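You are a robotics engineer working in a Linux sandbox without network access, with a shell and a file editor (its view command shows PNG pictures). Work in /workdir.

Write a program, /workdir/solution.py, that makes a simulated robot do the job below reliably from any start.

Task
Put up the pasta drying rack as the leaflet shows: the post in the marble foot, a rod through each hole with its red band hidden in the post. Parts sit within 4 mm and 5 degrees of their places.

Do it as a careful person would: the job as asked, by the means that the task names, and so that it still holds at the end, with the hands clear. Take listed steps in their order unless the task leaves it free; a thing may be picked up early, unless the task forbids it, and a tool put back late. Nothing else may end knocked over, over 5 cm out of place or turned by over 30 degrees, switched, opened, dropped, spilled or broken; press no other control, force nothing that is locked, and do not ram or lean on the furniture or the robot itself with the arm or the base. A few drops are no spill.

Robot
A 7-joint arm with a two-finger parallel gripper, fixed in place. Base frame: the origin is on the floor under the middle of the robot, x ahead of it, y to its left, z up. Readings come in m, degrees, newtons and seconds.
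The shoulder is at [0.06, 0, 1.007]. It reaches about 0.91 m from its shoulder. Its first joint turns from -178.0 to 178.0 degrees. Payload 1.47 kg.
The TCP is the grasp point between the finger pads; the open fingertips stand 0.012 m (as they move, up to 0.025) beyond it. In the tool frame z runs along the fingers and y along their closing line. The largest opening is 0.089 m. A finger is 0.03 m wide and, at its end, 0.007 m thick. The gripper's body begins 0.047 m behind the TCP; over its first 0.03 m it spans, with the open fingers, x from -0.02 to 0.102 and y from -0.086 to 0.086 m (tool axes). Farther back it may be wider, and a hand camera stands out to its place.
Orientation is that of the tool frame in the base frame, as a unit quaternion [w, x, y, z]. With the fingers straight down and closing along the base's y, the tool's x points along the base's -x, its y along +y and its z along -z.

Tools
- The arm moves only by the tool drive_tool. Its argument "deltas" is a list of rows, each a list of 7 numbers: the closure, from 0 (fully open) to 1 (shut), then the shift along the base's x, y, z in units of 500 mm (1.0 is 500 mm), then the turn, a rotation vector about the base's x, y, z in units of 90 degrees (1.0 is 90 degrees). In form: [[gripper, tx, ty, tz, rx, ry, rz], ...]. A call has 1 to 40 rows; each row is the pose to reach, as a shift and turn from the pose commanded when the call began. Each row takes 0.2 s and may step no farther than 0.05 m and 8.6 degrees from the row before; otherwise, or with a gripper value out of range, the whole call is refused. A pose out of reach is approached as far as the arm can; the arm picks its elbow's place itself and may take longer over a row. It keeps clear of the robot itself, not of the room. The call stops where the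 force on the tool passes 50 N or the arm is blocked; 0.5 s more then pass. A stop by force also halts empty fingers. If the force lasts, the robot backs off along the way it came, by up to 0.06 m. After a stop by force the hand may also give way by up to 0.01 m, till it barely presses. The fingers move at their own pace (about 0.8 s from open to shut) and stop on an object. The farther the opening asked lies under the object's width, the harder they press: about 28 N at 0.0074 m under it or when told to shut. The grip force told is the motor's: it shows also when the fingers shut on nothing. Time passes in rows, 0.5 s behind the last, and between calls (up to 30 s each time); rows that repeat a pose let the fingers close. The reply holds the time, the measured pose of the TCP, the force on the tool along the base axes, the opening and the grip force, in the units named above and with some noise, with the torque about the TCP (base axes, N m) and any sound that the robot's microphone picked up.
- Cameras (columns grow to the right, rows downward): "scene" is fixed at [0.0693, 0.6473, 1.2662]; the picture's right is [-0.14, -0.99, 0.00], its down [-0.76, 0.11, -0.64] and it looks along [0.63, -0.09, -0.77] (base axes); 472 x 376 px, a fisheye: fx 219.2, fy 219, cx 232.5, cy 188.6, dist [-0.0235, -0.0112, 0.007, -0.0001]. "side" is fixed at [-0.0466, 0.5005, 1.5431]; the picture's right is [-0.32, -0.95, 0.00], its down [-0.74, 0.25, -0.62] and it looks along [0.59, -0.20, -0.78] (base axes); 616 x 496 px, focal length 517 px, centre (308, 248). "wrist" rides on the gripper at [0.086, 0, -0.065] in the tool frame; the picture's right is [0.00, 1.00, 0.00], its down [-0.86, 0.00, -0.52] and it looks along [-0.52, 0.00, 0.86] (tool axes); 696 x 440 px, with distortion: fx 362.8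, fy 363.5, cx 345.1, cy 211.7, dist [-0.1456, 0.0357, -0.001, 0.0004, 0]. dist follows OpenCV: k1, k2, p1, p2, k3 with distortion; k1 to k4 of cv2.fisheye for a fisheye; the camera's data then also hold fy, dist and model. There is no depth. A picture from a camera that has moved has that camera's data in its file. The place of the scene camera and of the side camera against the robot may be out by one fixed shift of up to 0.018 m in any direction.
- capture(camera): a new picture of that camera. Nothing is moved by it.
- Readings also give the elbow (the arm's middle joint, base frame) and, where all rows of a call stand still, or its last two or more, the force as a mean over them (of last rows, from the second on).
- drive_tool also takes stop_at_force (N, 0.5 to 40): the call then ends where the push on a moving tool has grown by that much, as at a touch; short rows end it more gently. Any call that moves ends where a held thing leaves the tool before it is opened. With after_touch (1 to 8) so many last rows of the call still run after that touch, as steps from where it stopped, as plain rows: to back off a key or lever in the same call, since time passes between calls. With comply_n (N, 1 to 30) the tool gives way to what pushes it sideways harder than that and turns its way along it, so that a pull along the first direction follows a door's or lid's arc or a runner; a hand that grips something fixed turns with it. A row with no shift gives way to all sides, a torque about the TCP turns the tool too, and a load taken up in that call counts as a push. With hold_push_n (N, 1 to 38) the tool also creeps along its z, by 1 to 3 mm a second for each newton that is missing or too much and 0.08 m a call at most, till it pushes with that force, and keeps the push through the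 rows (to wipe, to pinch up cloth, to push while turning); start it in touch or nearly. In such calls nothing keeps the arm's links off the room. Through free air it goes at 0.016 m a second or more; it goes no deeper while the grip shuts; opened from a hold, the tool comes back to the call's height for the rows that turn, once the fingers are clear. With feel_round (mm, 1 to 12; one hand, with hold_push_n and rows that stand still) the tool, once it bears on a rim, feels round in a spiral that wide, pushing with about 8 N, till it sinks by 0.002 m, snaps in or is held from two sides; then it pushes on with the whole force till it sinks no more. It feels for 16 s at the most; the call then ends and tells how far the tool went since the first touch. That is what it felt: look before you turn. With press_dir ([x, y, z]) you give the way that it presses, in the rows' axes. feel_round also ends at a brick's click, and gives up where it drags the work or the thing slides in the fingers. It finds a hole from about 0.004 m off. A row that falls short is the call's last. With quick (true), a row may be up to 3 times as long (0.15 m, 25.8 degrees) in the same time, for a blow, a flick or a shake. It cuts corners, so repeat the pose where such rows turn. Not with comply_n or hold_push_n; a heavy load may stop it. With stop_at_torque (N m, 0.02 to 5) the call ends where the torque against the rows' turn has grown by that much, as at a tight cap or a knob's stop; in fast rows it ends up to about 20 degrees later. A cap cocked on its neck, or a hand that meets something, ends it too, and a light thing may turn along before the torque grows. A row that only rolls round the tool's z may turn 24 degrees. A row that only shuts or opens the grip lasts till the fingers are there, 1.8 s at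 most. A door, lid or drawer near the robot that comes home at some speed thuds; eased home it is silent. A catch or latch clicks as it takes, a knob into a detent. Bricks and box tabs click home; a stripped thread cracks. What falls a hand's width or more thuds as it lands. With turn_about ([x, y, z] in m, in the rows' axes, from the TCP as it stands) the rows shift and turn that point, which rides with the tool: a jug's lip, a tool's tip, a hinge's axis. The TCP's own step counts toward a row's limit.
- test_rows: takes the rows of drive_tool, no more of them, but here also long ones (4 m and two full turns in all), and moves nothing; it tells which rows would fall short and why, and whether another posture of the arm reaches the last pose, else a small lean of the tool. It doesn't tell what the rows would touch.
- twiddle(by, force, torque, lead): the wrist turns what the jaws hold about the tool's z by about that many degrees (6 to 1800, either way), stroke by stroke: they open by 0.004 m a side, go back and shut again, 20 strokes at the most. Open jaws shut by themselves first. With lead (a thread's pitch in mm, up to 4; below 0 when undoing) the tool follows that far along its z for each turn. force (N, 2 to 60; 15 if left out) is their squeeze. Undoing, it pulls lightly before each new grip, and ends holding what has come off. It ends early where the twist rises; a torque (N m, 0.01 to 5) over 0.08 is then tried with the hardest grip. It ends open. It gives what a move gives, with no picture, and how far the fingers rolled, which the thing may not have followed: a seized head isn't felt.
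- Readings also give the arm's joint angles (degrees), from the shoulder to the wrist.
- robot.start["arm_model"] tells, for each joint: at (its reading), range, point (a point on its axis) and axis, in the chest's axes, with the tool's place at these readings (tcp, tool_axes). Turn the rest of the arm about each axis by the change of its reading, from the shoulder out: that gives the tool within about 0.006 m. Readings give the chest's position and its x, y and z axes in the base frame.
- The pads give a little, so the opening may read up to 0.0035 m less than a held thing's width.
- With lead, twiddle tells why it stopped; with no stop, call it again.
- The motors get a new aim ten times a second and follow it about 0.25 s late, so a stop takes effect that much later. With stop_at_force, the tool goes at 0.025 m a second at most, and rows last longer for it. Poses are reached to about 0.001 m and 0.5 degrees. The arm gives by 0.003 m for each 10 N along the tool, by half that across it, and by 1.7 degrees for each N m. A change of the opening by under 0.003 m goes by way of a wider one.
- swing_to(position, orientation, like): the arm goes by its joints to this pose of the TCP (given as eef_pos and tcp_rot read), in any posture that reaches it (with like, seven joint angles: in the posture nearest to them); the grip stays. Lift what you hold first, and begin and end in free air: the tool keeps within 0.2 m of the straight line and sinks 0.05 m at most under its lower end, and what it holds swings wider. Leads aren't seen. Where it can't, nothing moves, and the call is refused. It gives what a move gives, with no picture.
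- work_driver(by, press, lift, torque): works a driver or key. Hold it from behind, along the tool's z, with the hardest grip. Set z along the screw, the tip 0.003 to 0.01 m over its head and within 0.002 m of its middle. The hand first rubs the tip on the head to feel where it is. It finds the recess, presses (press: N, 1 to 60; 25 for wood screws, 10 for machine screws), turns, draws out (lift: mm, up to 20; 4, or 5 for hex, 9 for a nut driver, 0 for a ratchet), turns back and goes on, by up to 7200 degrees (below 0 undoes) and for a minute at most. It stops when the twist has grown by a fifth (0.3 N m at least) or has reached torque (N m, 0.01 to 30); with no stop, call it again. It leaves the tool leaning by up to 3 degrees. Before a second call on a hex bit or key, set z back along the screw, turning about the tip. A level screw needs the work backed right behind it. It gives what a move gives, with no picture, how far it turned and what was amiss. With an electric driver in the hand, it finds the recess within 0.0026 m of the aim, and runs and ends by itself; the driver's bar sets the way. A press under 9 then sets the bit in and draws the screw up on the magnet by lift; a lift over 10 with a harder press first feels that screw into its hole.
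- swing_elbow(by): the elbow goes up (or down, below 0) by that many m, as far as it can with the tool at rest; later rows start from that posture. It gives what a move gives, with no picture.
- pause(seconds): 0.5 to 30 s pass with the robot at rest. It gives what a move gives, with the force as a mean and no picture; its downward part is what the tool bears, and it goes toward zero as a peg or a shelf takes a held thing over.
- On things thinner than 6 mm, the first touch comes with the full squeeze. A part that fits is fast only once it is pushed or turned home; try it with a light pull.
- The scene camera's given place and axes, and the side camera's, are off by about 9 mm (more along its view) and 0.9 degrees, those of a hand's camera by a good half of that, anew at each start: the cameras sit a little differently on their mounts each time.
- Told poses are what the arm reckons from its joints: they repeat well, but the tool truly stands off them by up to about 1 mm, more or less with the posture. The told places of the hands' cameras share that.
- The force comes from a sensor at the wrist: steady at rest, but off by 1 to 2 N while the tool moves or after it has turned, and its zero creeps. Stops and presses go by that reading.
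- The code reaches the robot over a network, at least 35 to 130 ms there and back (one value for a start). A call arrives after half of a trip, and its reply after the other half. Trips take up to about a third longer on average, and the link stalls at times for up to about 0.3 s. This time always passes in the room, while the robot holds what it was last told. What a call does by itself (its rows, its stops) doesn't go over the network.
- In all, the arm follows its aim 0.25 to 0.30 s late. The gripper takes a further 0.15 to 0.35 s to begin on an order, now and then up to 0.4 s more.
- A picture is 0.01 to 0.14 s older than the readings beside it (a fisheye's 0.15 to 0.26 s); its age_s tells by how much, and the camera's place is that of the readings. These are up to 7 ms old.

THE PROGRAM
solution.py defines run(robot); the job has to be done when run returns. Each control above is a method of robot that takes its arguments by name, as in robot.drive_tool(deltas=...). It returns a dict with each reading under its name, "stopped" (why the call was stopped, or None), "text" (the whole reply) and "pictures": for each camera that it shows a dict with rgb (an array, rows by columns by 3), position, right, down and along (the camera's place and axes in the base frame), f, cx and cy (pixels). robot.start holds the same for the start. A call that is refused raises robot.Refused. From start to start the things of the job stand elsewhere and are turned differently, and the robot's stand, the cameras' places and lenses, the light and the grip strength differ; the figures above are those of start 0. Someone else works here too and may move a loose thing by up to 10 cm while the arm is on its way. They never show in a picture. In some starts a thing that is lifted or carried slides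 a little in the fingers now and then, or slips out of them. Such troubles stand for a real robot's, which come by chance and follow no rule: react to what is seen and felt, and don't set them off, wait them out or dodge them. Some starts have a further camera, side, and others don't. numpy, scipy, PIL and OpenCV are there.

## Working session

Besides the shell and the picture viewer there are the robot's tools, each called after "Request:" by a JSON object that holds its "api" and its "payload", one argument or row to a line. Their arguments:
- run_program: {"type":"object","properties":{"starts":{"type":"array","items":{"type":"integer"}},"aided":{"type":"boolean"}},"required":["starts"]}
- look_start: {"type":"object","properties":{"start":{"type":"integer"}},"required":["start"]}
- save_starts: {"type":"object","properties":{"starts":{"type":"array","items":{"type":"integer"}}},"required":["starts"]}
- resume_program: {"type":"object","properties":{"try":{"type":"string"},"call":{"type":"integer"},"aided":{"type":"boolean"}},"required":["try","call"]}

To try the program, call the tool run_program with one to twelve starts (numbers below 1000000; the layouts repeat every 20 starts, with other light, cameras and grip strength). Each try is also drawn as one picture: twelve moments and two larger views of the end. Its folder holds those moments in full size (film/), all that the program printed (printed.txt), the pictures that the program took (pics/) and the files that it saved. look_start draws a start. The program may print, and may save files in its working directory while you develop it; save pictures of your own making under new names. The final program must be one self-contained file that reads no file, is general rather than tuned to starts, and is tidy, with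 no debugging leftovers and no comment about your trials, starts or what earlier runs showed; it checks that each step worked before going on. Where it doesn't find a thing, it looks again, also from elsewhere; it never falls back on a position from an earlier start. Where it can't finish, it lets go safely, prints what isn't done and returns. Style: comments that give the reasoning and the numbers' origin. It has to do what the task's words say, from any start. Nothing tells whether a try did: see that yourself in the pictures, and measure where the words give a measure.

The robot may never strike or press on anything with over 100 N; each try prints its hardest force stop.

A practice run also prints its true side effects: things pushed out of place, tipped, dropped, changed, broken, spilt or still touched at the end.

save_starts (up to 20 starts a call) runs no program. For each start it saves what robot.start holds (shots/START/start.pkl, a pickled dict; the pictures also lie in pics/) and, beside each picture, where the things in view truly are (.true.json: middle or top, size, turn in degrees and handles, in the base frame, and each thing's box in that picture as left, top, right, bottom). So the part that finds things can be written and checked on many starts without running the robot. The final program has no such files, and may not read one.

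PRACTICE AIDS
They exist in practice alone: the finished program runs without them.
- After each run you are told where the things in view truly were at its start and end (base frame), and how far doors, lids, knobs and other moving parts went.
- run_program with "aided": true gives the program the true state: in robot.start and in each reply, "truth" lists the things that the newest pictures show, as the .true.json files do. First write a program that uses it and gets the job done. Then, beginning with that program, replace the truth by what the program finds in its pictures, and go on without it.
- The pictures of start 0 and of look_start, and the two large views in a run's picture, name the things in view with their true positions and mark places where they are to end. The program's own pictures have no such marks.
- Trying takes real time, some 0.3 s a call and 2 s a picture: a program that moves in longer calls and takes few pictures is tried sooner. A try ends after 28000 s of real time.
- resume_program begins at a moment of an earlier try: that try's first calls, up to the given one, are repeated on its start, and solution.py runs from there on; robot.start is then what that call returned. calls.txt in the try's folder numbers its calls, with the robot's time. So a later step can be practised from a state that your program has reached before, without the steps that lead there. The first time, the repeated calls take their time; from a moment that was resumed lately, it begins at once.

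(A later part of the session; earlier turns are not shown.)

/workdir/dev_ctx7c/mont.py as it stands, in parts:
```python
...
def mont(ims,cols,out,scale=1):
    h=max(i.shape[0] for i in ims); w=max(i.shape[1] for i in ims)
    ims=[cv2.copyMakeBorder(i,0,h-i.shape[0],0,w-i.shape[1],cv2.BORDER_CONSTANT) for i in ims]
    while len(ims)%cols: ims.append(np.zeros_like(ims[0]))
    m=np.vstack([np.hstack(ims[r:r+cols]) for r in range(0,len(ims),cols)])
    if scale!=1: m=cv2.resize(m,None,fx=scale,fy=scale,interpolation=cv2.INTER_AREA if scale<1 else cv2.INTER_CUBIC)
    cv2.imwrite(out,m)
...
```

Request:
{"api": "run_program", "payload": {
  "starts": [84,85,86,87,88,89,90,91,92,93,94,95]
}}

```text
start 84: the program ran to its end; ended at 780 s after 351 calls; force stops 0; side effects: none; picture: runs/022_start84/film.png
truly, at the start (base frame, m): rack post middle [0.677, 0.118, 0.758], turned -45.0 degrees; drying rod middle [0.184, 0.574, 0.758], turned -29.0 degrees; drying rod middle [0.223, 0.552, 0.758], turned -29.0 degrees; drying rod middle [0.262, 0.53, 0.758], turned -29.0 degrees; drying rod middle [0.302, 0.509, 0.758], turned -29.0 degrees; drying rod middle [0.532, 0.245, 0.758], turned -44.0 degrees; drying rod middle [0.564, 0.213, 0.758], turned -44.0 degrees; drying rod middle [0.596, 0.182, 0.758], turned -44.0 degrees; drying rod middle [0.628, 0.15, 0.758], turned -44.0 degrees; marble foot middle [0.463, 0.407, 0.756], turned -45.0 degrees; rod rest middle [0.581, 0.197, 0.748], turned -44.0 degrees; leaflet middle [0.558, 0.631, 0.873], turned -45.0 degrees; rod rest middle [0.244, 0.541, 0.748], turned -29.0 degrees
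truly, at the end (base frame, m): rack post middle [0.463, 0.407, 0.889], turned -45.0 degrees; drying rod middle [0.463, 0.406, 0.933], turned -67.0 degrees; drying rod middle [0.463, 0.406, 0.914], turned -90.0 degrees; drying rod middle [0.463, 0.406, 0.895], turned -112.0 degrees; drying rod middle [0.463, 0.406, 0.876], turned -135.0 degrees; drying rod middle [0.463, 0.406, 0.952], turned -45.0 degrees; drying rod middle [0.463, 0.407, 0.971], turned -22.0 degrees; drying rod middle [0.464, 0.407, 0.99], turned -180.0 degrees; drying rod middle [0.463, 0.408, 1.009], turned 23.0 degrees; marble foot middle [0.463, 0.407, 0.756], turned -45.0 degrees; rod rest middle [0.58, 0.197, 0.748], turned -44.0 degrees
The rack is up.

start 85: the program ran to its end; ended at 718 s after 337 calls; force stops 0; side effects: none; picture: runs/022_start85/film.png
truly, at the start (base frame, m): rack post middle [0.606, 0.118, 0.758], turned -45.0 degrees; drying rod middle [0.222, 0.676, 0.758], turned -49.0 degrees; drying rod middle [0.251, 0.642, 0.758], turned -49.0 degrees; drying rod middle [0.281, 0.609, 0.758], turned -49.0 degrees; drying rod middle [0.311, 0.575, 0.758], turned -49.0 degrees; drying rod middle [0.461, 0.269, 0.758], turned -44.0 degrees; drying rod middle [0.494, 0.238, 0.758], turned -44.0 degrees; drying rod middle [0.526, 0.207, 0.758], turned -44.0 degrees; drying rod middle [0.558, 0.175, 0.758], turned -44.0 degrees; marble foot middle [0.392, 0.407, 0.756], turned -45.0 degrees; rod rest middle [0.267, 0.625, 0.748], turned -49.0 degrees
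truly, at the end (base frame, m): rack post middle [0.393, 0.407, 0.889], turned -45.0 degrees; drying rod middle [0.393, 0.407, 1.009], turned -157.0 degrees; drying rod middle [0.393, 0.407, 0.914], turned -90.0 degrees; drying rod middle [0.393, 0.407, 0.895], turned -113.0 degrees; drying rod middle [0.393, 0.406, 0.876], turned -135.0 degrees; drying rod middle [0.393, 0.406, 0.933], turned -68.0 degrees; drying rod middle [0.393, 0.406, 0.952], turned -45.0 degrees; drying rod middle [0.392, 0.406, 0.971], turned -22.0 degrees; drying rod middle [0.392, 0.409, 0.99], turned 0.0 degrees; marble foot middle [0.392, 0.407, 0.756], turned -45.0 degrees; rod rest middle [0.267, 0.625, 0.748], turned -49.0 degrees
The rack is up.

start 86: the program ran to its end; ended at 671 s after 316 calls; force stops 0; side effects: none; picture: runs/022_start86/film.png
truly, at the start (base frame, m): rack post middle [0.677, 0.189, 0.758], turned -45.0 degrees; drying rod middle [0.214, 0.658, 0.758], turned -32.0 degrees; drying rod middle [0.252, 0.634, 0.758], turned -32.0 degrees; drying rod middle [0.29, 0.61, 0.758], turned -32.0 degrees; drying rod middle [0.328, 0.586, 0.758], turned -32.0 degrees; drying rod middle [0.54, 0.353, 0.758], turned -35.0 degrees; drying rod middle [0.577, 0.327, 0.758], turned -35.0 degrees; drying rod middle [0.614, 0.301, 0.758], turned -35.0 degrees; drying rod middle [0.65, 0.275, 0.758], turned -35.0 degrees; rod rest middle [0.272, 0.621, 0.748], turned -32.0 degrees; marble foot middle [0.463, 0.477, 0.756], turned -45.0 degrees
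truly, at the end (base frame, m): rack post middle [0.463, 0.477, 0.889], turned -45.0 degrees; drying rod middle [0.463, 0.479, 1.009], turned 23.0 degrees; drying rod middle [0.463, 0.477, 0.933], turned -67.0 degrees; drying rod middle [0.464, 0.478, 0.914], turned -90.0 degrees; drying rod middle [0.463, 0.477, 0.895], turned -113.0 degrees; drying rod middle [0.462, 0.478, 0.876], turned 46.0 degrees; drying rod middle [0.463, 0.478, 0.952], turned -45.0 degrees; drying rod middle [0.463, 0.477, 0.971], turned -22.0 degrees; drying rod middle [0.462, 0.478, 0.99], turned 0.0 degrees; marble foot middle [0.463, 0.477, 0.756], turned -45.0 degrees; rod rest middle [0.596, 0.314, 0.748], turned -35.0 degrees
The rack is up.

start 87: the program ran to its end; ended at 764 s after 355 calls; force stops 0; side effects: none; picture: runs/022_start87/film.png
truly, at the start (base frame, m): rack post middle [0.462, -0.545, 0.758], turned -90.0 degrees; drying rod middle [0.494, 0.134, 0.758], turned -61.0 degrees; drying rod middle [0.516, 0.095, 0.758], turned -61.0 degrees; drying rod middle [0.538, 0.056, 0.758], turned -61.0 degrees; drying rod middle [0.56, 0.017, 0.758], turned -61.0 degrees; drying rod middle [0.493, -0.348, 0.758], turned -88.0 degrees; drying rod middle [0.495, -0.393, 0.758], turned -88.0 degrees; drying rod middle [0.497, -0.438, 0.758], turned -88.0 degrees; drying rod middle [0.499, -0.483, 0.758], turned -88.0 degrees; marble foot middle [0.515, -0.19, 0.756], turned -90.0 degrees; rod rest middle [0.527, 0.075, 0.748], turned -61.0 degrees; rod rest middle [0.496, -0.417, 0.748], turned -88.0 degrees; leaflet middle [0.77, -0.285, 0.873], turned -89.0 degrees
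truly, at the end (base frame, m): rack post middle [0.515, -0.189, 0.889], turned -90.0 degrees; drying rod middle [0.515, -0.189, 0.933], turned 68.0 degrees; drying rod middle [0.516, -0.19, 0.914], turned 45.0 degrees; drying rod middle [0.516, -0.19, 0.895], turned 23.0 degrees; drying rod middle [0.516, -0.19, 0.876], turned 1.0 degrees; drying rod middle [0.515, -0.189, 0.952], turned -89.0 degrees; drying rod middle [0.515, -0.189, 0.971], turned -67.0 degrees; drying rod middle [0.515, -0.19, 0.99], turned -44.0 degrees; drying rod middle [0.515, -0.19, 1.009], turned -22.0 degrees; marble foot middle [0.515, -0.19, 0.756], turned -90.0 degrees; rod rest middle [0.527, 0.075, 0.748], turned -61.0 degrees
The rack is up.

start 88: the program ran to its end; ended at 948 s after 462 calls; force stops 0; side effects: none; picture: runs/022_start88/film.png
truly, at the start (base frame, m): rack post middle [0.462, -0.395, 0.758], turned -90.0 degrees; drying rod middle [0.41, 0.246, 0.758], turned -96.0 degrees; drying rod middle [0.405, 0.202, 0.758], turned -96.0 degrees; drying rod middle [0.4, 0.157, 0.758], turned -96.0 degrees; drying rod middle [0.396, 0.112, 0.758], turned -96.0 degrees; drying rod middle [0.408, -0.197, 0.758], turned -88.0 degrees; drying rod middle [0.41, -0.242, 0.758], turned -88.0 degrees; drying rod middle [0.412, -0.286, 0.758], turned -88.0 degrees; drying rod middle [0.413, -0.331, 0.758], turned -88.0 degrees; marble foot middle [0.515, -0.04, 0.756], turned -90.0 degrees; rod rest middle [0.403, 0.178, 0.748], turned -96.0 degrees; leaflet middle [0.761, -0.036, 0.873], turned -102.0 degrees; rod rest middle [0.411, -0.265, 0.748], turned -88.0 degrees
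truly, at the end (base frame, m): rack post middle [0.515, -0.04, 0.889], turned -90.0 degrees; drying rod middle [0.516, -0.041, 0.933], turned 68.0 degrees; drying rod middle [0.515, -0.039, 0.914], turned 45.0 degrees; drying rod middle [0.516, -0.04, 0.895], turned -157.0 degrees; drying rod middle [0.516, -0.041, 0.876], turned 0.0 degrees; drying rod middle [0.515, -0.041, 1.009], turned 158.0 degrees; drying rod middle [0.513, -0.04, 0.952], turned 90.0 degrees; drying rod middle [0.514, -0.04, 0.971], turned 112.0 degrees; drying rod middle [0.516, -0.039, 0.99], turned 135.0 degrees; marble foot middle [0.515, -0.04, 0.756], turned -90.0 degrees; rod rest middle [0.411, -0.265, 0.748], turned -88.0 degrees; leaflet middle [0.761, -0.036, 0.873], turned -102.0 degrees
Setback: the part sits askew in the fingers.
The rack is up.

start 89: the program ran to its end; ended at 777 s after 356 calls; force stops 0; side effects: none; picture: runs/022_start89/film.png
truly, at the start (base frame, m): rack post middle [0.748, 0.118, 0.758], turned -45.0 degrees; drying rod middle [0.267, 0.569, 0.758], turned -44.0 degrees; drying rod middle [0.299, 0.538, 0.758], turned -44.0 degrees; drying rod middle [0.331, 0.507, 0.758], turned -44.0 degrees; drying rod middle [0.364, 0.475, 0.758], turned -44.0 degrees; drying rod middle [0.619, 0.312, 0.758], turned -44.0 degrees; drying rod middle [0.652, 0.281, 0.758], turned -44.0 degrees; drying rod middle [0.684, 0.25, 0.758], turned -44.0 degrees; drying rod middle [0.717, 0.218, 0.758], turned -44.0 degrees; rod rest middle [0.669, 0.264, 0.748], turned -44.0 degrees; marble foot middle [0.534, 0.407, 0.756], turned -45.0 degrees
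truly, at the end (base frame, m): rack post middle [0.534, 0.407, 0.889], turned -45.0 degrees; drying rod middle [0.533, 0.407, 0.933], turned -67.0 degrees; drying rod middle [0.534, 0.406, 0.914], turned -89.0 degrees; drying rod middle [0.534, 0.407, 0.895], turned -112.0 degrees; drying rod middle [0.535, 0.406, 0.876], turned -134.0 degrees; drying rod middle [0.535, 0.407, 0.952], turned -44.0 degrees; drying rod middle [0.534, 0.406, 0.971], turned -22.0 degrees; drying rod middle [0.534, 0.407, 0.99], turned 1.0 degrees; drying rod middle [0.534, 0.407, 1.009], turned 24.0 degrees; marble foot middle [0.534, 0.407, 0.756], turned -45.0 degrees; rod rest middle [0.669, 0.264, 0.748], turned -44.0 degrees
The rack is up.

start 90: the program ran to its end; ended at 872 s after 392 calls; force stops 0; side effects: none; picture: runs/022_start90/film.png
truly, at the start (base frame, m): rack post middle [0.677, 0.118, 0.758], turned -45.0 degrees; drying rod middle [0.196, 0.579, 0.758], turned -47.0 degrees; drying rod middle [0.227, 0.546, 0.758], turned -47.0 degrees; drying rod middle [0.257, 0.513, 0.758], turned -47.0 degrees; drying rod middle [0.288, 0.48, 0.758], turned -47.0 degrees; drying rod middle [0.54, 0.259, 0.758], turned -48.0 degrees; drying rod middle [0.57, 0.225, 0.758], turned -48.0 degrees; drying rod middle [0.6, 0.192, 0.758], turned -48.0 degrees; drying rod middle [0.63, 0.158, 0.758], turned -48.0 degrees; rod rest middle [0.586, 0.208, 0.748], turned -48.0 degrees
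truly, at the end (base frame, m): rack post middle [0.463, 0.407, 0.889], turned -45.0 degrees; drying rod middle [0.463, 0.407, 0.933], turned -68.0 degrees; drying rod middle [0.463, 0.407, 0.914], turned 90.0 degrees; drying rod middle [0.463, 0.407, 0.895], turned -112.0 degrees; drying rod middle [0.463, 0.407, 0.876], turned -135.0 degrees; drying rod middle [0.463, 0.407, 0.952], turned -45.0 degrees; drying rod middle [0.463, 0.407, 0.971], turned 157.0 degrees; drying rod middle [0.463, 0.407, 0.99], turned 0.0 degrees; drying rod middle [0.463, 0.407, 1.009], turned 22.0 degrees; marble foot middle [0.463, 0.407, 0.756], turned -45.0 degrees; rod rest middle [0.585, 0.208, 0.748], turned -48.0 degrees
The rack is up.

start 91: the program ran to its end; ended at 969 s after 435 calls; force stops 0; side effects: none; picture: runs/022_start91/film.png
truly, at the start (base frame, m): rack post middle [0.712, 0.012, 0.758], turned -45.0 degrees; drying rod middle [0.218, 0.443, 0.758], turned -38.0 degrees; drying rod middle [0.253, 0.416, 0.758], turned -38.0 degrees; drying rod middle [0.289, 0.388, 0.758], turned -38.0 degrees; drying rod middle [0.324, 0.36, 0.758], turned -38.0 degrees; drying rod middle [0.551, 0.147, 0.758], turned -30.0 degrees; drying rod middle [0.59, 0.124, 0.758], turned -30.0 degrees; drying rod middle [0.629, 0.101, 0.758], turned -30.0 degrees; drying rod middle [0.668, 0.078, 0.758], turned -30.0 degrees; rod rest middle [0.272, 0.401, 0.748], turned -38.0 degrees; marble foot middle [0.499, 0.301, 0.756], turned -45.0 degrees
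truly, at the end (base frame, m): rack post middle [0.499, 0.3, 0.889], turned -45.0 degrees; drying rod middle [0.499, 0.301, 1.009], turned -157.0 degrees; drying rod middle [0.5, 0.301, 0.914], turned 90.0 degrees; drying rod middle [0.5, 0.301, 0.895], turned 68.0 degrees; drying rod middle [0.499, 0.3, 0.876], turned 45.0 degrees; drying rod middle [0.499, 0.301, 0.933], turned -67.0 degrees; drying rod middle [0.499, 0.301, 0.952], turned -45.0 degrees; drying rod middle [0.499, 0.301, 0.971], turned -23.0 degrees; drying rod middle [0.499, 0.3, 0.99], turned 0.0 degrees; marble foot middle [0.499, 0.301, 0.756], turned -45.0 degrees; rod rest middle [0.61, 0.112, 0.748], turned -31.0 degrees
The rack is up.

start 92: the program ran to its end; ended at 730 s after 367 calls; force stops 0; side effects: none; picture: runs/022_start92/film.png
truly, at the start (base frame, m): rack post middle [0.412, -0.395, 0.758], turned -90.0 degrees; drying rod middle [0.437, 0.244, 0.758], turned -99.0 degrees; drying rod middle [0.43, 0.2, 0.758], turned -99.0 degrees; drying rod middle [0.422, 0.155, 0.758], turned -99.0 degrees; drying rod middle [0.415, 0.111, 0.758], turned -99.0 degrees; drying rod middle [0.401, -0.182, 0.758], turned -86.0 degrees; drying rod middle [0.404, -0.227, 0.758], turned -86.0 degrees; drying rod middle [0.407, -0.272, 0.758], turned -86.0 degrees; drying rod middle [0.41, -0.317, 0.758], turned -86.0 degrees; rod rest middle [0.406, -0.251, 0.748], turned -86.0 degrees
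truly, at the end (base frame, m): rack post middle [0.465, -0.04, 0.889], turned 90.0 degrees; drying rod middle [0.465, -0.041, 1.009], turned -22.0 degrees; drying rod middle [0.464, -0.04, 0.914], turned 45.0 degrees; drying rod middle [0.465, -0.04, 0.895], turned -158.0 degrees; drying rod middle [0.465, -0.04, 0.876], turned 0.0 degrees; drying rod middle [0.465, -0.04, 0.933], turned 68.0 degrees; drying rod middle [0.463, -0.04, 0.952], turned 90.0 degrees; drying rod middle [0.466, -0.04, 0.971], turned 113.0 degrees; drying rod middle [0.465, -0.04, 0.99], turned 135.0 degrees; marble foot middle [0.465, -0.04, 0.756], turned -90.0 degrees; rod rest middle [0.426, 0.177, 0.748], turned -99.0 degrees; leaflet middle [0.755, -0.03, 0.873], turned -88.0 degrees
The rack is up.

start 93: the program ran to its end; ended at 764 s after 347 calls; force stops 0; side effects: none; picture: runs/022_start93/film.png
truly, at the start (base frame, m): rack post middle [0.642, 0.082, 0.758], turned -45.0 degrees; drying rod middle [0.207, 0.577, 0.758], turned -52.0 degrees; drying rod middle [0.235, 0.541, 0.758], turned -52.0 degrees; drying rod middle [0.262, 0.506, 0.758], turned -52.0 degrees; drying rod middle [0.29, 0.471, 0.758], turned -52.0 degrees; drying rod middle [0.54, 0.313, 0.758], turned -43.0 degrees; drying rod middle [0.573, 0.282, 0.758], turned -43.0 degrees; drying rod middle [0.605, 0.251, 0.758], turned -43.0 degrees; drying rod middle [0.638, 0.22, 0.758], turned -43.0 degrees; marble foot middle [0.428, 0.371, 0.756], turned -45.0 degrees; rod rest middle [0.249, 0.523, 0.748], turned -52.0 degrees
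truly, at the end (base frame, m): rack post middle [0.428, 0.371, 0.889], turned -45.0 degrees; drying rod middle [0.428, 0.372, 0.933], turned -67.0 degrees; drying rod middle [0.429, 0.372, 0.914], turned 90.0 degrees; drying rod middle [0.429, 0.371, 0.895], turned -112.0 degrees; drying rod middle [0.429, 0.371, 0.876], turned -135.0 degrees; drying rod middle [0.427, 0.371, 0.952], turned -45.0 degrees; drying rod middle [0.428, 0.372, 0.971], turned 158.0 degrees; drying rod middle [0.428, 0.372, 0.99], turned 0.0 degrees; drying rod middle [0.428, 0.373, 1.009], turned 23.0 degrees; marble foot middle [0.428, 0.371, 0.756], turned -45.0 degrees; rod rest middle [0.59, 0.266, 0.748], turned -43.0 degrees
The rack is up.

start 94: the program ran to its end; ended at 858 s after 386 calls; force stops 0; side effects: none; picture: runs/022_start94/film.png
truly, at the start (base frame, m): rack post middle [0.748, 0.047, 0.758], turned -45.0 degrees; drying rod middle [0.283, 0.525, 0.758], turned -65.0 degrees; drying rod middle [0.302, 0.484, 0.758], turned -65.0 degrees; drying rod middle [0.32, 0.443, 0.758], turned -65.0 degrees; drying rod middle [0.339, 0.403, 0.758], turned -65.0 degrees; drying rod middle [0.6, 0.223, 0.758], turned -45.0 degrees; drying rod middle [0.631, 0.191, 0.758], turned -45.0 degrees; drying rod middle [0.663, 0.16, 0.758], turned -45.0 degrees; drying rod middle [0.695, 0.128, 0.758], turned -45.0 degrees; rod rest middle [0.648, 0.175, 0.748], turned -45.0 degrees; marble foot middle [0.534, 0.336, 0.756], turned -45.0 degrees; rod rest middle [0.312, 0.463, 0.748], turned -65.0 degrees
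truly, at the end (base frame, m): rack post middle [0.534, 0.336, 0.889], turned -45.0 degrees; drying rod middle [0.534, 0.335, 0.933], turned 112.0 degrees; drying rod middle [0.534, 0.335, 0.914], turned 90.0 degrees; drying rod middle [0.533, 0.336, 0.895], turned 68.0 degrees; drying rod middle [0.534, 0.336, 0.876], turned -135.0 degrees; drying rod middle [0.534, 0.335, 0.952], turned -45.0 degrees; drying rod middle [0.533, 0.336, 0.971], turned -22.0 degrees; drying rod middle [0.533, 0.336, 0.99], turned 0.0 degrees; drying rod middle [0.534, 0.337, 1.009], turned 23.0 degrees; marble foot middle [0.534, 0.336, 0.756], turned -45.0 degrees; rod rest middle [0.312, 0.463, 0.748], turned -65.0 degrees; rod rest middle [0.648, 0.175, 0.748], turned -45.0 degrees
The rack is up.

start 95: the program ran to its end; ended at 743 s after 359 calls; force stops 0; side effects: none; picture: runs/022_start95/film.png
truly, at the start (base frame, m): rack post middle [0.412, -0.445, 0.758], turned -90.0 degrees; drying rod middle [0.473, 0.247, 0.758], turned -99.0 degrees; drying rod middle [0.465, 0.203, 0.758], turned -99.0 degrees; drying rod middle [0.458, 0.158, 0.758], turned -99.0 degrees; drying rod middle [0.45, 0.114, 0.758], turned -99.0 degrees; drying rod middle [0.432, -0.238, 0.758], turned -95.0 degrees; drying rod middle [0.428, -0.283, 0.758], turned -95.0 degrees; drying rod middle [0.424, -0.328, 0.758], turned -95.0 degrees; drying rod middle [0.42, -0.373, 0.758], turned -95.0 degrees; rod rest middle [0.426, -0.307, 0.748], turned -95.0 degrees; marble foot middle [0.465, -0.09, 0.756], turned -90.0 degrees; leaflet middle [0.716, -0.201, 0.873], turned -100.0 degrees
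truly, at the end (base frame, m): rack post middle [0.465, -0.09, 0.889], turned 90.0 degrees; drying rod middle [0.465, -0.09, 0.99], turned -44.0 degrees; drying rod middle [0.466, -0.09, 0.933], turned 68.0 degrees; drying rod middle [0.465, -0.089, 0.914], turned 46.0 degrees; drying rod middle [0.466, -0.091, 0.895], turned 23.0 degrees; drying rod middle [0.465, -0.09, 0.876], turned -179.0 degrees; drying rod middle [0.466, -0.089, 0.952], turned 90.0 degrees; drying rod middle [0.465, -0.089, 0.971], turned -67.0 degrees; drying rod middle [0.465, -0.09, 1.009], turned -22.0 degrees; leaflet middle [0.716, -0.201, 0.873], turned -100.0 degrees; marble foot middle [0.465, -0.09, 0.756], turned -90.0 degrees; rod rest middle [0.461, 0.179, 0.748], turned -99.0 degrees
Setback: the part has left the fingers.
The rack is up.
```

```bash
cd /workdir; cp -r dev dev_ctx8a; cp solution.py dev_ctx8a/solution_022.py; ls runs/022_start95 runs/022_start95/film; ls runs/022_start95/pics | wc -l; head -5 runs/022_start95/calls.txt; cat dev/multi.py dev/mont.py
```

```text
runs/022_start95:
calls.txt
film
film.png
pics
printed.txt
solution.py

runs/022_start95/film:
00_0s.png
01_23s.png
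02_64s.png
03_90s.png
04_117s.png
05_175s.png
06_221s.png
07_316s.png
08_398s.png
09_494s.png
10_681s.png
11_743s.png
156
1 1.1 s pause
2 2.8 s swing_to
3 3.9 s pause
4 4.0 s capture
5 5.5 s swing_to
# multi.py COLS SCALE run:call ...  (last fit at that call)
from fits import *
ims=[]
for a in sys.argv[3:]:
    run,c=a.split(':'); d,F=loadfits(run)
    V,P=getfit(d,[f for f in F if f['call']<=int(c)][-1])
    im=draw(V[-1],P,float(sys.argv[2])); cv2.putText(im,a,(3,15),0,0.5,(0,255,255)); ims.append(im)
mont(ims,int(sys.argv[1]),'/workdir/pics/m.png')
import sys,cv2,numpy as np
def mont(ims,cols,out,scale=1):
    h=max(i.shape[0] for i in ims); w=max(i.shape[1] for i in ims)
    ims=[cv2.copyMakeBorder(i,0,h-i.shape[0],0,w-i.shape[1],cv2.BORDER_CONSTANT) for i in ims]
    while len(ims)%cols: ims.append(np.zeros_like(ims[0]))
    m=np.vstack([np.hstack(ims[r:r+cols]) for r in range(0,len(ims),cols)])
    if scale!=1: m=cv2.resize(m,None,fx=scale,fy=scale,interpolation=cv2.INTER_AREA if scale<1 else cv2.INTER_CUBIC)
    cv2.imwrite(out,m)
if __name__=='__main__':
    ims=[]
    for f in sys.argv[3:]:
        i=cv2.imread(f); cv2.putText(i,f.split('/')[-1][:-4],(3,15),0,0.5,(0,255,255),1); ims.append(i)
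    mont(ims,int(sys.argv[1]),'/workdir/pics/m.png',float(sys.argv[2]))
```

View /workdir/runs/022_start95/film.png

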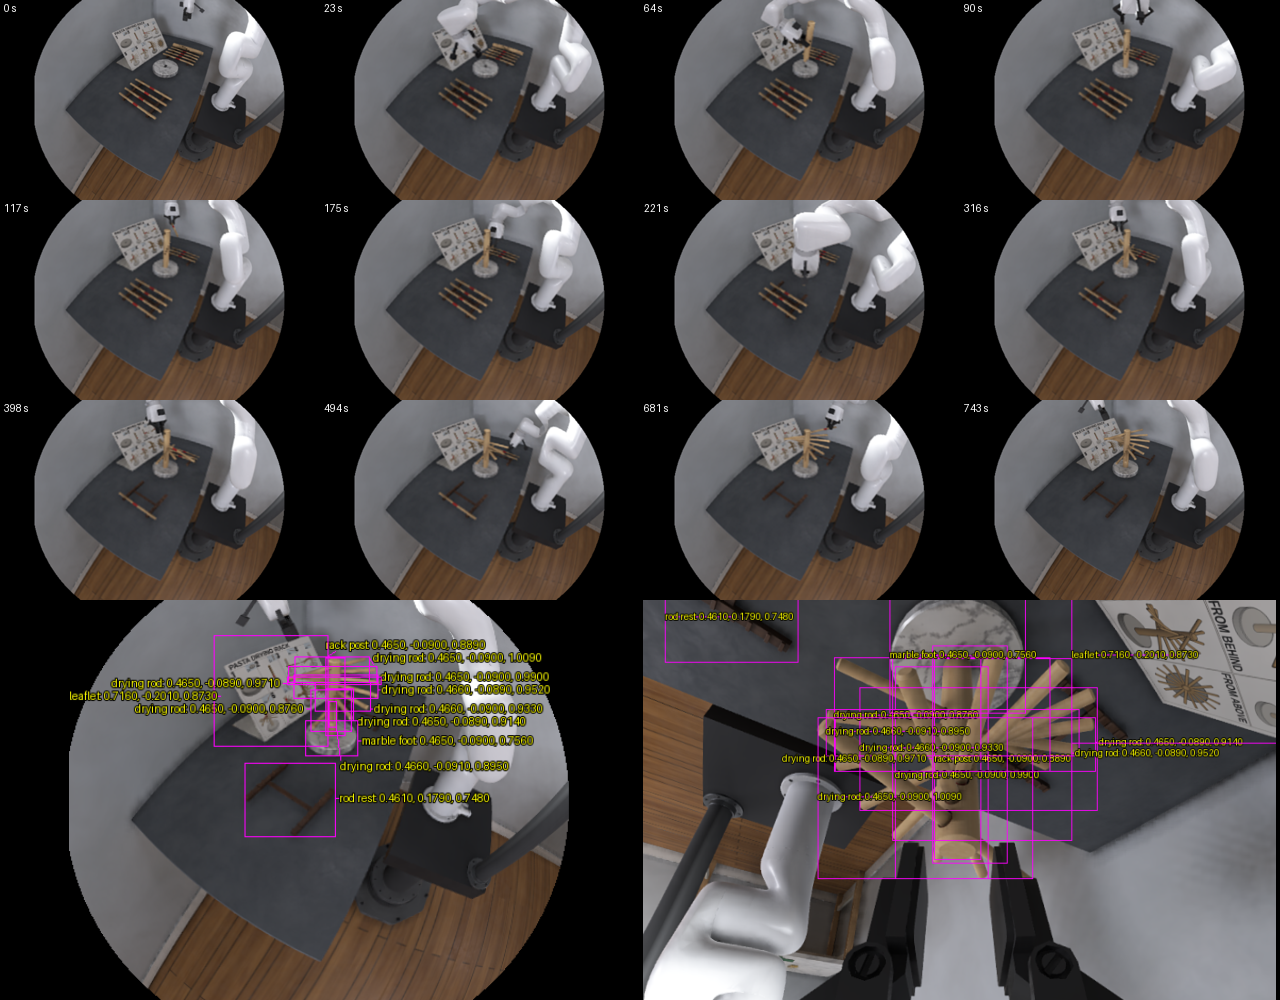

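```bash
cd /workdir; cat > /tmp/last.py <<'E'
import sys,glob,cv2,numpy as np
sys.path.insert(0,'/workdir/dev')
from mont import mont
run=sys.argv[1]; idx=int(sys.argv[2])
ims=[]
for d in sorted(glob.glob(f'runs/{run}_start*'),key=lambda s:int(s.split('start')[1])):
    f=sorted(glob.glob(d+'/pics/*wrist.png'))[idx]
    im=cv2.imread(f)[60:340,185:505].copy()
    cv2.putText(im,d[5:],(3,15),0,0.5,(0,255,255)); ims.append(im)
mont(ims,4,f'/workdir/pics/last{-idx}.png',1.25)
E
python3 /tmp/last.py 022 -1; python3 /tmp/last.py 022 -2; ls runs/022_start95/pics | head -4
```

```text
000_scene.json
000_scene.png
000_side.json
000_side.png
```

View /workdir/pics/last1.png

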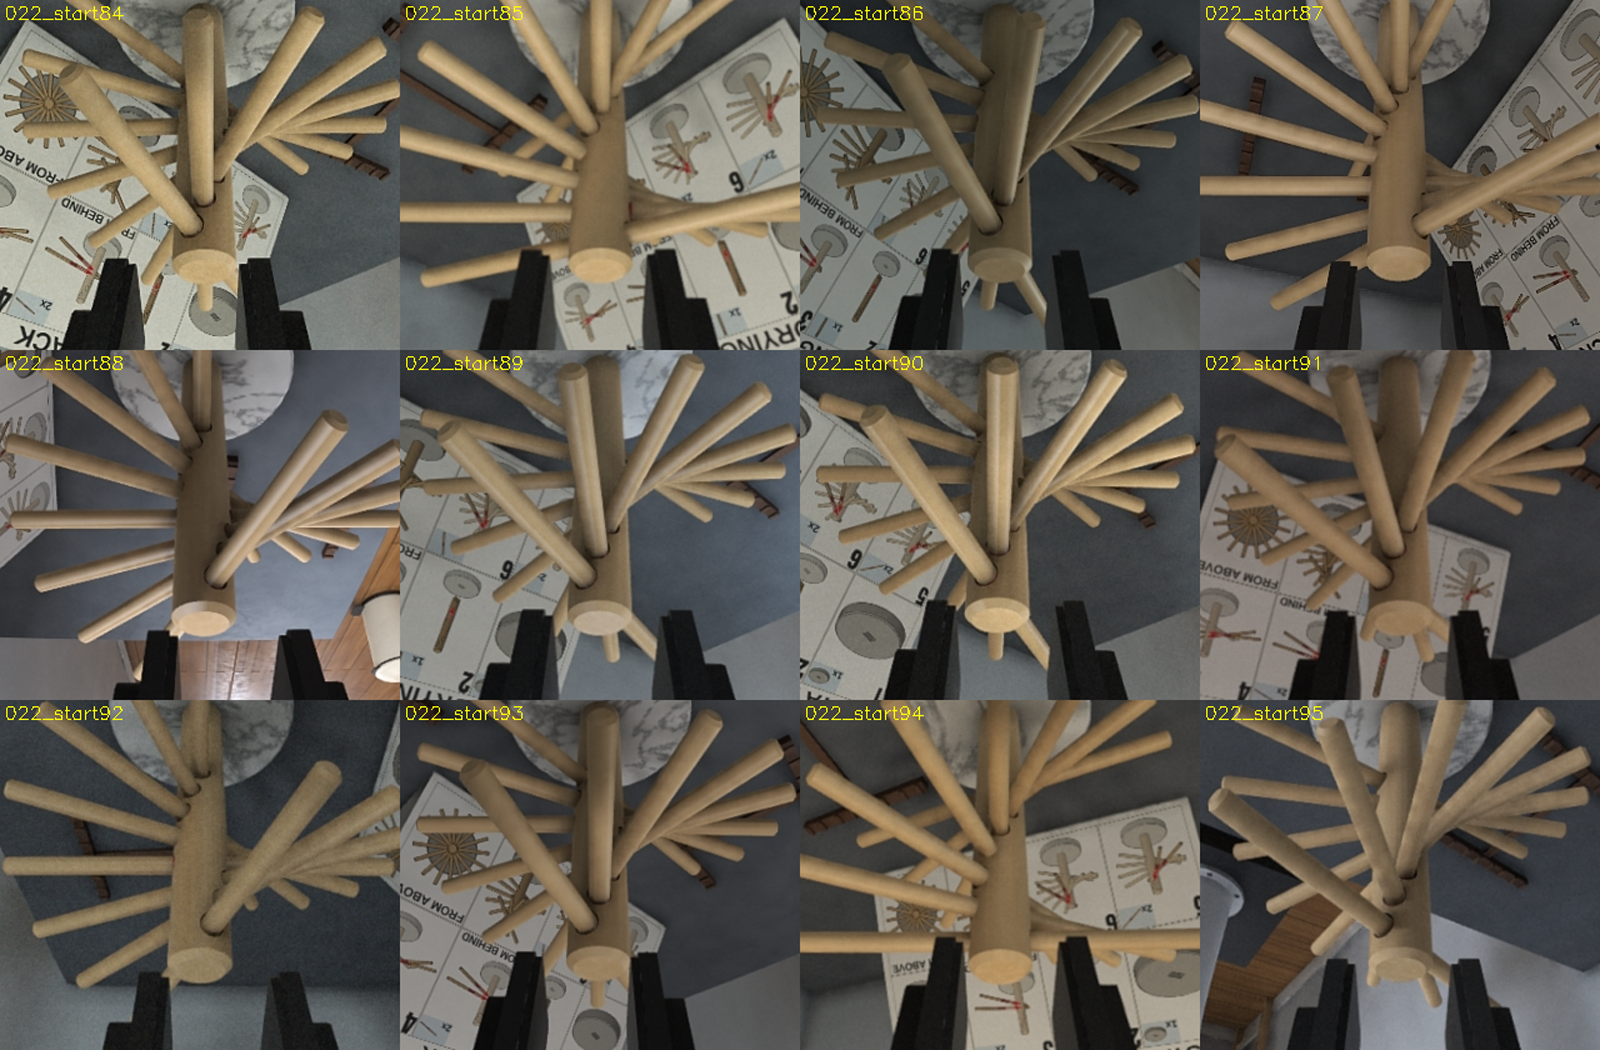

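View /workdir/pics/last2.png

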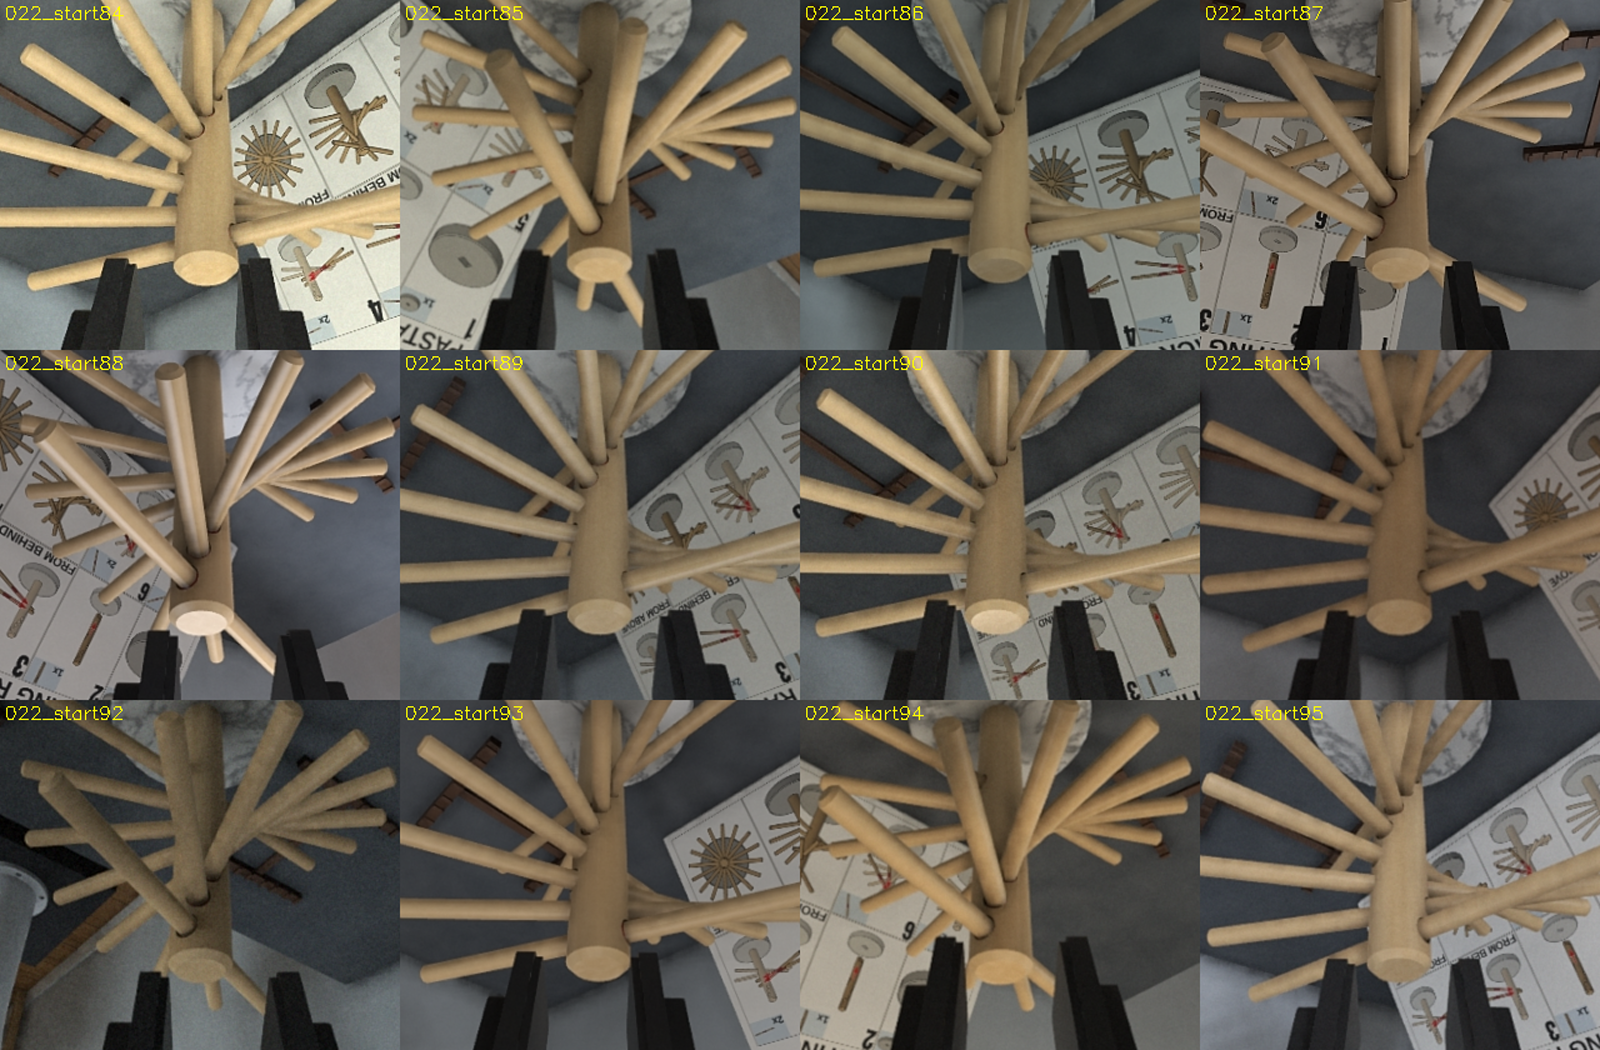

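```bash
cd /workdir; cat > /tmp/zoom.py <<'E'
import sys,glob,cv2,numpy as np
sys.path.insert(0,'/workdir/dev')
from mont import mont
ims=[]
for s,i in ((85,-1),(86,-2),(87,-1),(88,-1),(92,-1),(93,-2)):
    f=sorted(glob.glob(f'runs/022_start{s}/pics/*wrist.png'))[i]
    im=cv2.resize(cv2.imread(f)[140:270,290:400],None,fx=4,fy=4,interpolation=cv2.INTER_CUBIC)
    cv2.putText(im,f[5:],(3,15),0,0.5,(0,255,255)); ims.append(im)
mont(ims,3,f'/workdir/pics/m.png')
E
python3 /tmp/zoom.py; ls runs/022_start85/pics/*wrist.png | tail -22; tail -75 runs/022_start85/calls.txt | tr '\n' ';'
```

```text
runs/022_start85/pics/278_wrist.png
runs/022_start85/pics/282_wrist.png
runs/022_start85/pics/285_wrist.png
runs/022_start85/pics/292_wrist.png
runs/022_start85/pics/298_wrist.png
runs/022_start85/pics/309_wrist.png
runs/022_start85/pics/314_wrist.png
runs/022_start85/pics/319_wrist.png
runs/022_start85/pics/323_wrist.png
runs/022_start85/pics/326_wrist.png
runs/022_start85/pics/333_wrist.png
runs/022_start85/pics/338_wrist.png
runs/022_start85/pics/341_wrist.png
runs/022_start85/pics/347_wrist.png
runs/022_start85/pics/351_wrist.png
runs/022_start85/pics/354_wrist.png
runs/022_start85/pics/359_wrist.png
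runs/022_start85/pics/365_wrist.png
runs/022_start85/pics/376_wrist.png
runs/022_start85/pics/379_wrist.png
runs/022_start85/pics/382_wrist.png
runs/022_start85/pics/385_wrist.png
262 549.5 s drive_tool;263 555.5 s swing_to;264 556.6 s pause;265 556.7 s capture;266 564.8 s swing_to;267 567.6 s swing_to;268 568.6 s pause;269 568.7 s capture;270 572.1 s drive_tool;271 573.5 s drive_tool;272 575.8 s drive_tool;273 576.8 s pause;274 576.9 s capture;275 579.0 s swing_to;276 580.3 s swing_to;277 581.4 s pause;278 581.5 s capture;279 585.0 s drive_tool;280 586.0 s pause;281 586.1 s capture;282 587.4 s drive_tool;283 596.0 s drive_tool;284 601.6 s drive_tool;285 604.6 s drive_tool;286 605.7 s pause;287 605.8 s capture;288 607.6 s drive_tool;289 611.0 s drive_tool;290 616.6 s swing_to;291 617.7 s pause;292 617.8 s capture;293 623.3 s swing_to;294 624.4 s pause;295 624.5 s capture;296 627.9 s drive_tool;297 629.5 s drive_tool;298 631.7 s drive_tool;299 632.8 s pause;300 632.9 s capture;301 635.3 s swing_to;302 637.1 s swing_to;303 638.1 s pause;304 638.2 s capture;305 641.0 s drive_tool;306 642.1 s pause;307 642.2 s capture;308 643.4 s drive_tool;309 652.1 s drive_tool;310 655.1 s drive_tool;311 656.2 s pause;312 656.2 s capture;313 658.1 s drive_tool;314 661.7 s drive_tool;315 664.5 s swing_to;316 665.6 s pause;317 665.7 s capture;318 671.5 s swing_to;319 675.8 s drive_tool;320 677.4 s drive_tool;321 683.2 s drive_tool;322 686.6 s drive_tool;323 688.0 s drive_tool;324 691.5 s drive_tool;325 697.1 s swing_to;326 698.2 s pause;327 698.2 s capture;328 700.0 s swing_to;329 701.1 s pause;330 701.1 s capture;331 706.8 s swing_to;332 707.9 s pause;333 708.0 s capture;334 716.8 s swing_to;335 717.9 s pause;336 717.9 s capture;
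```

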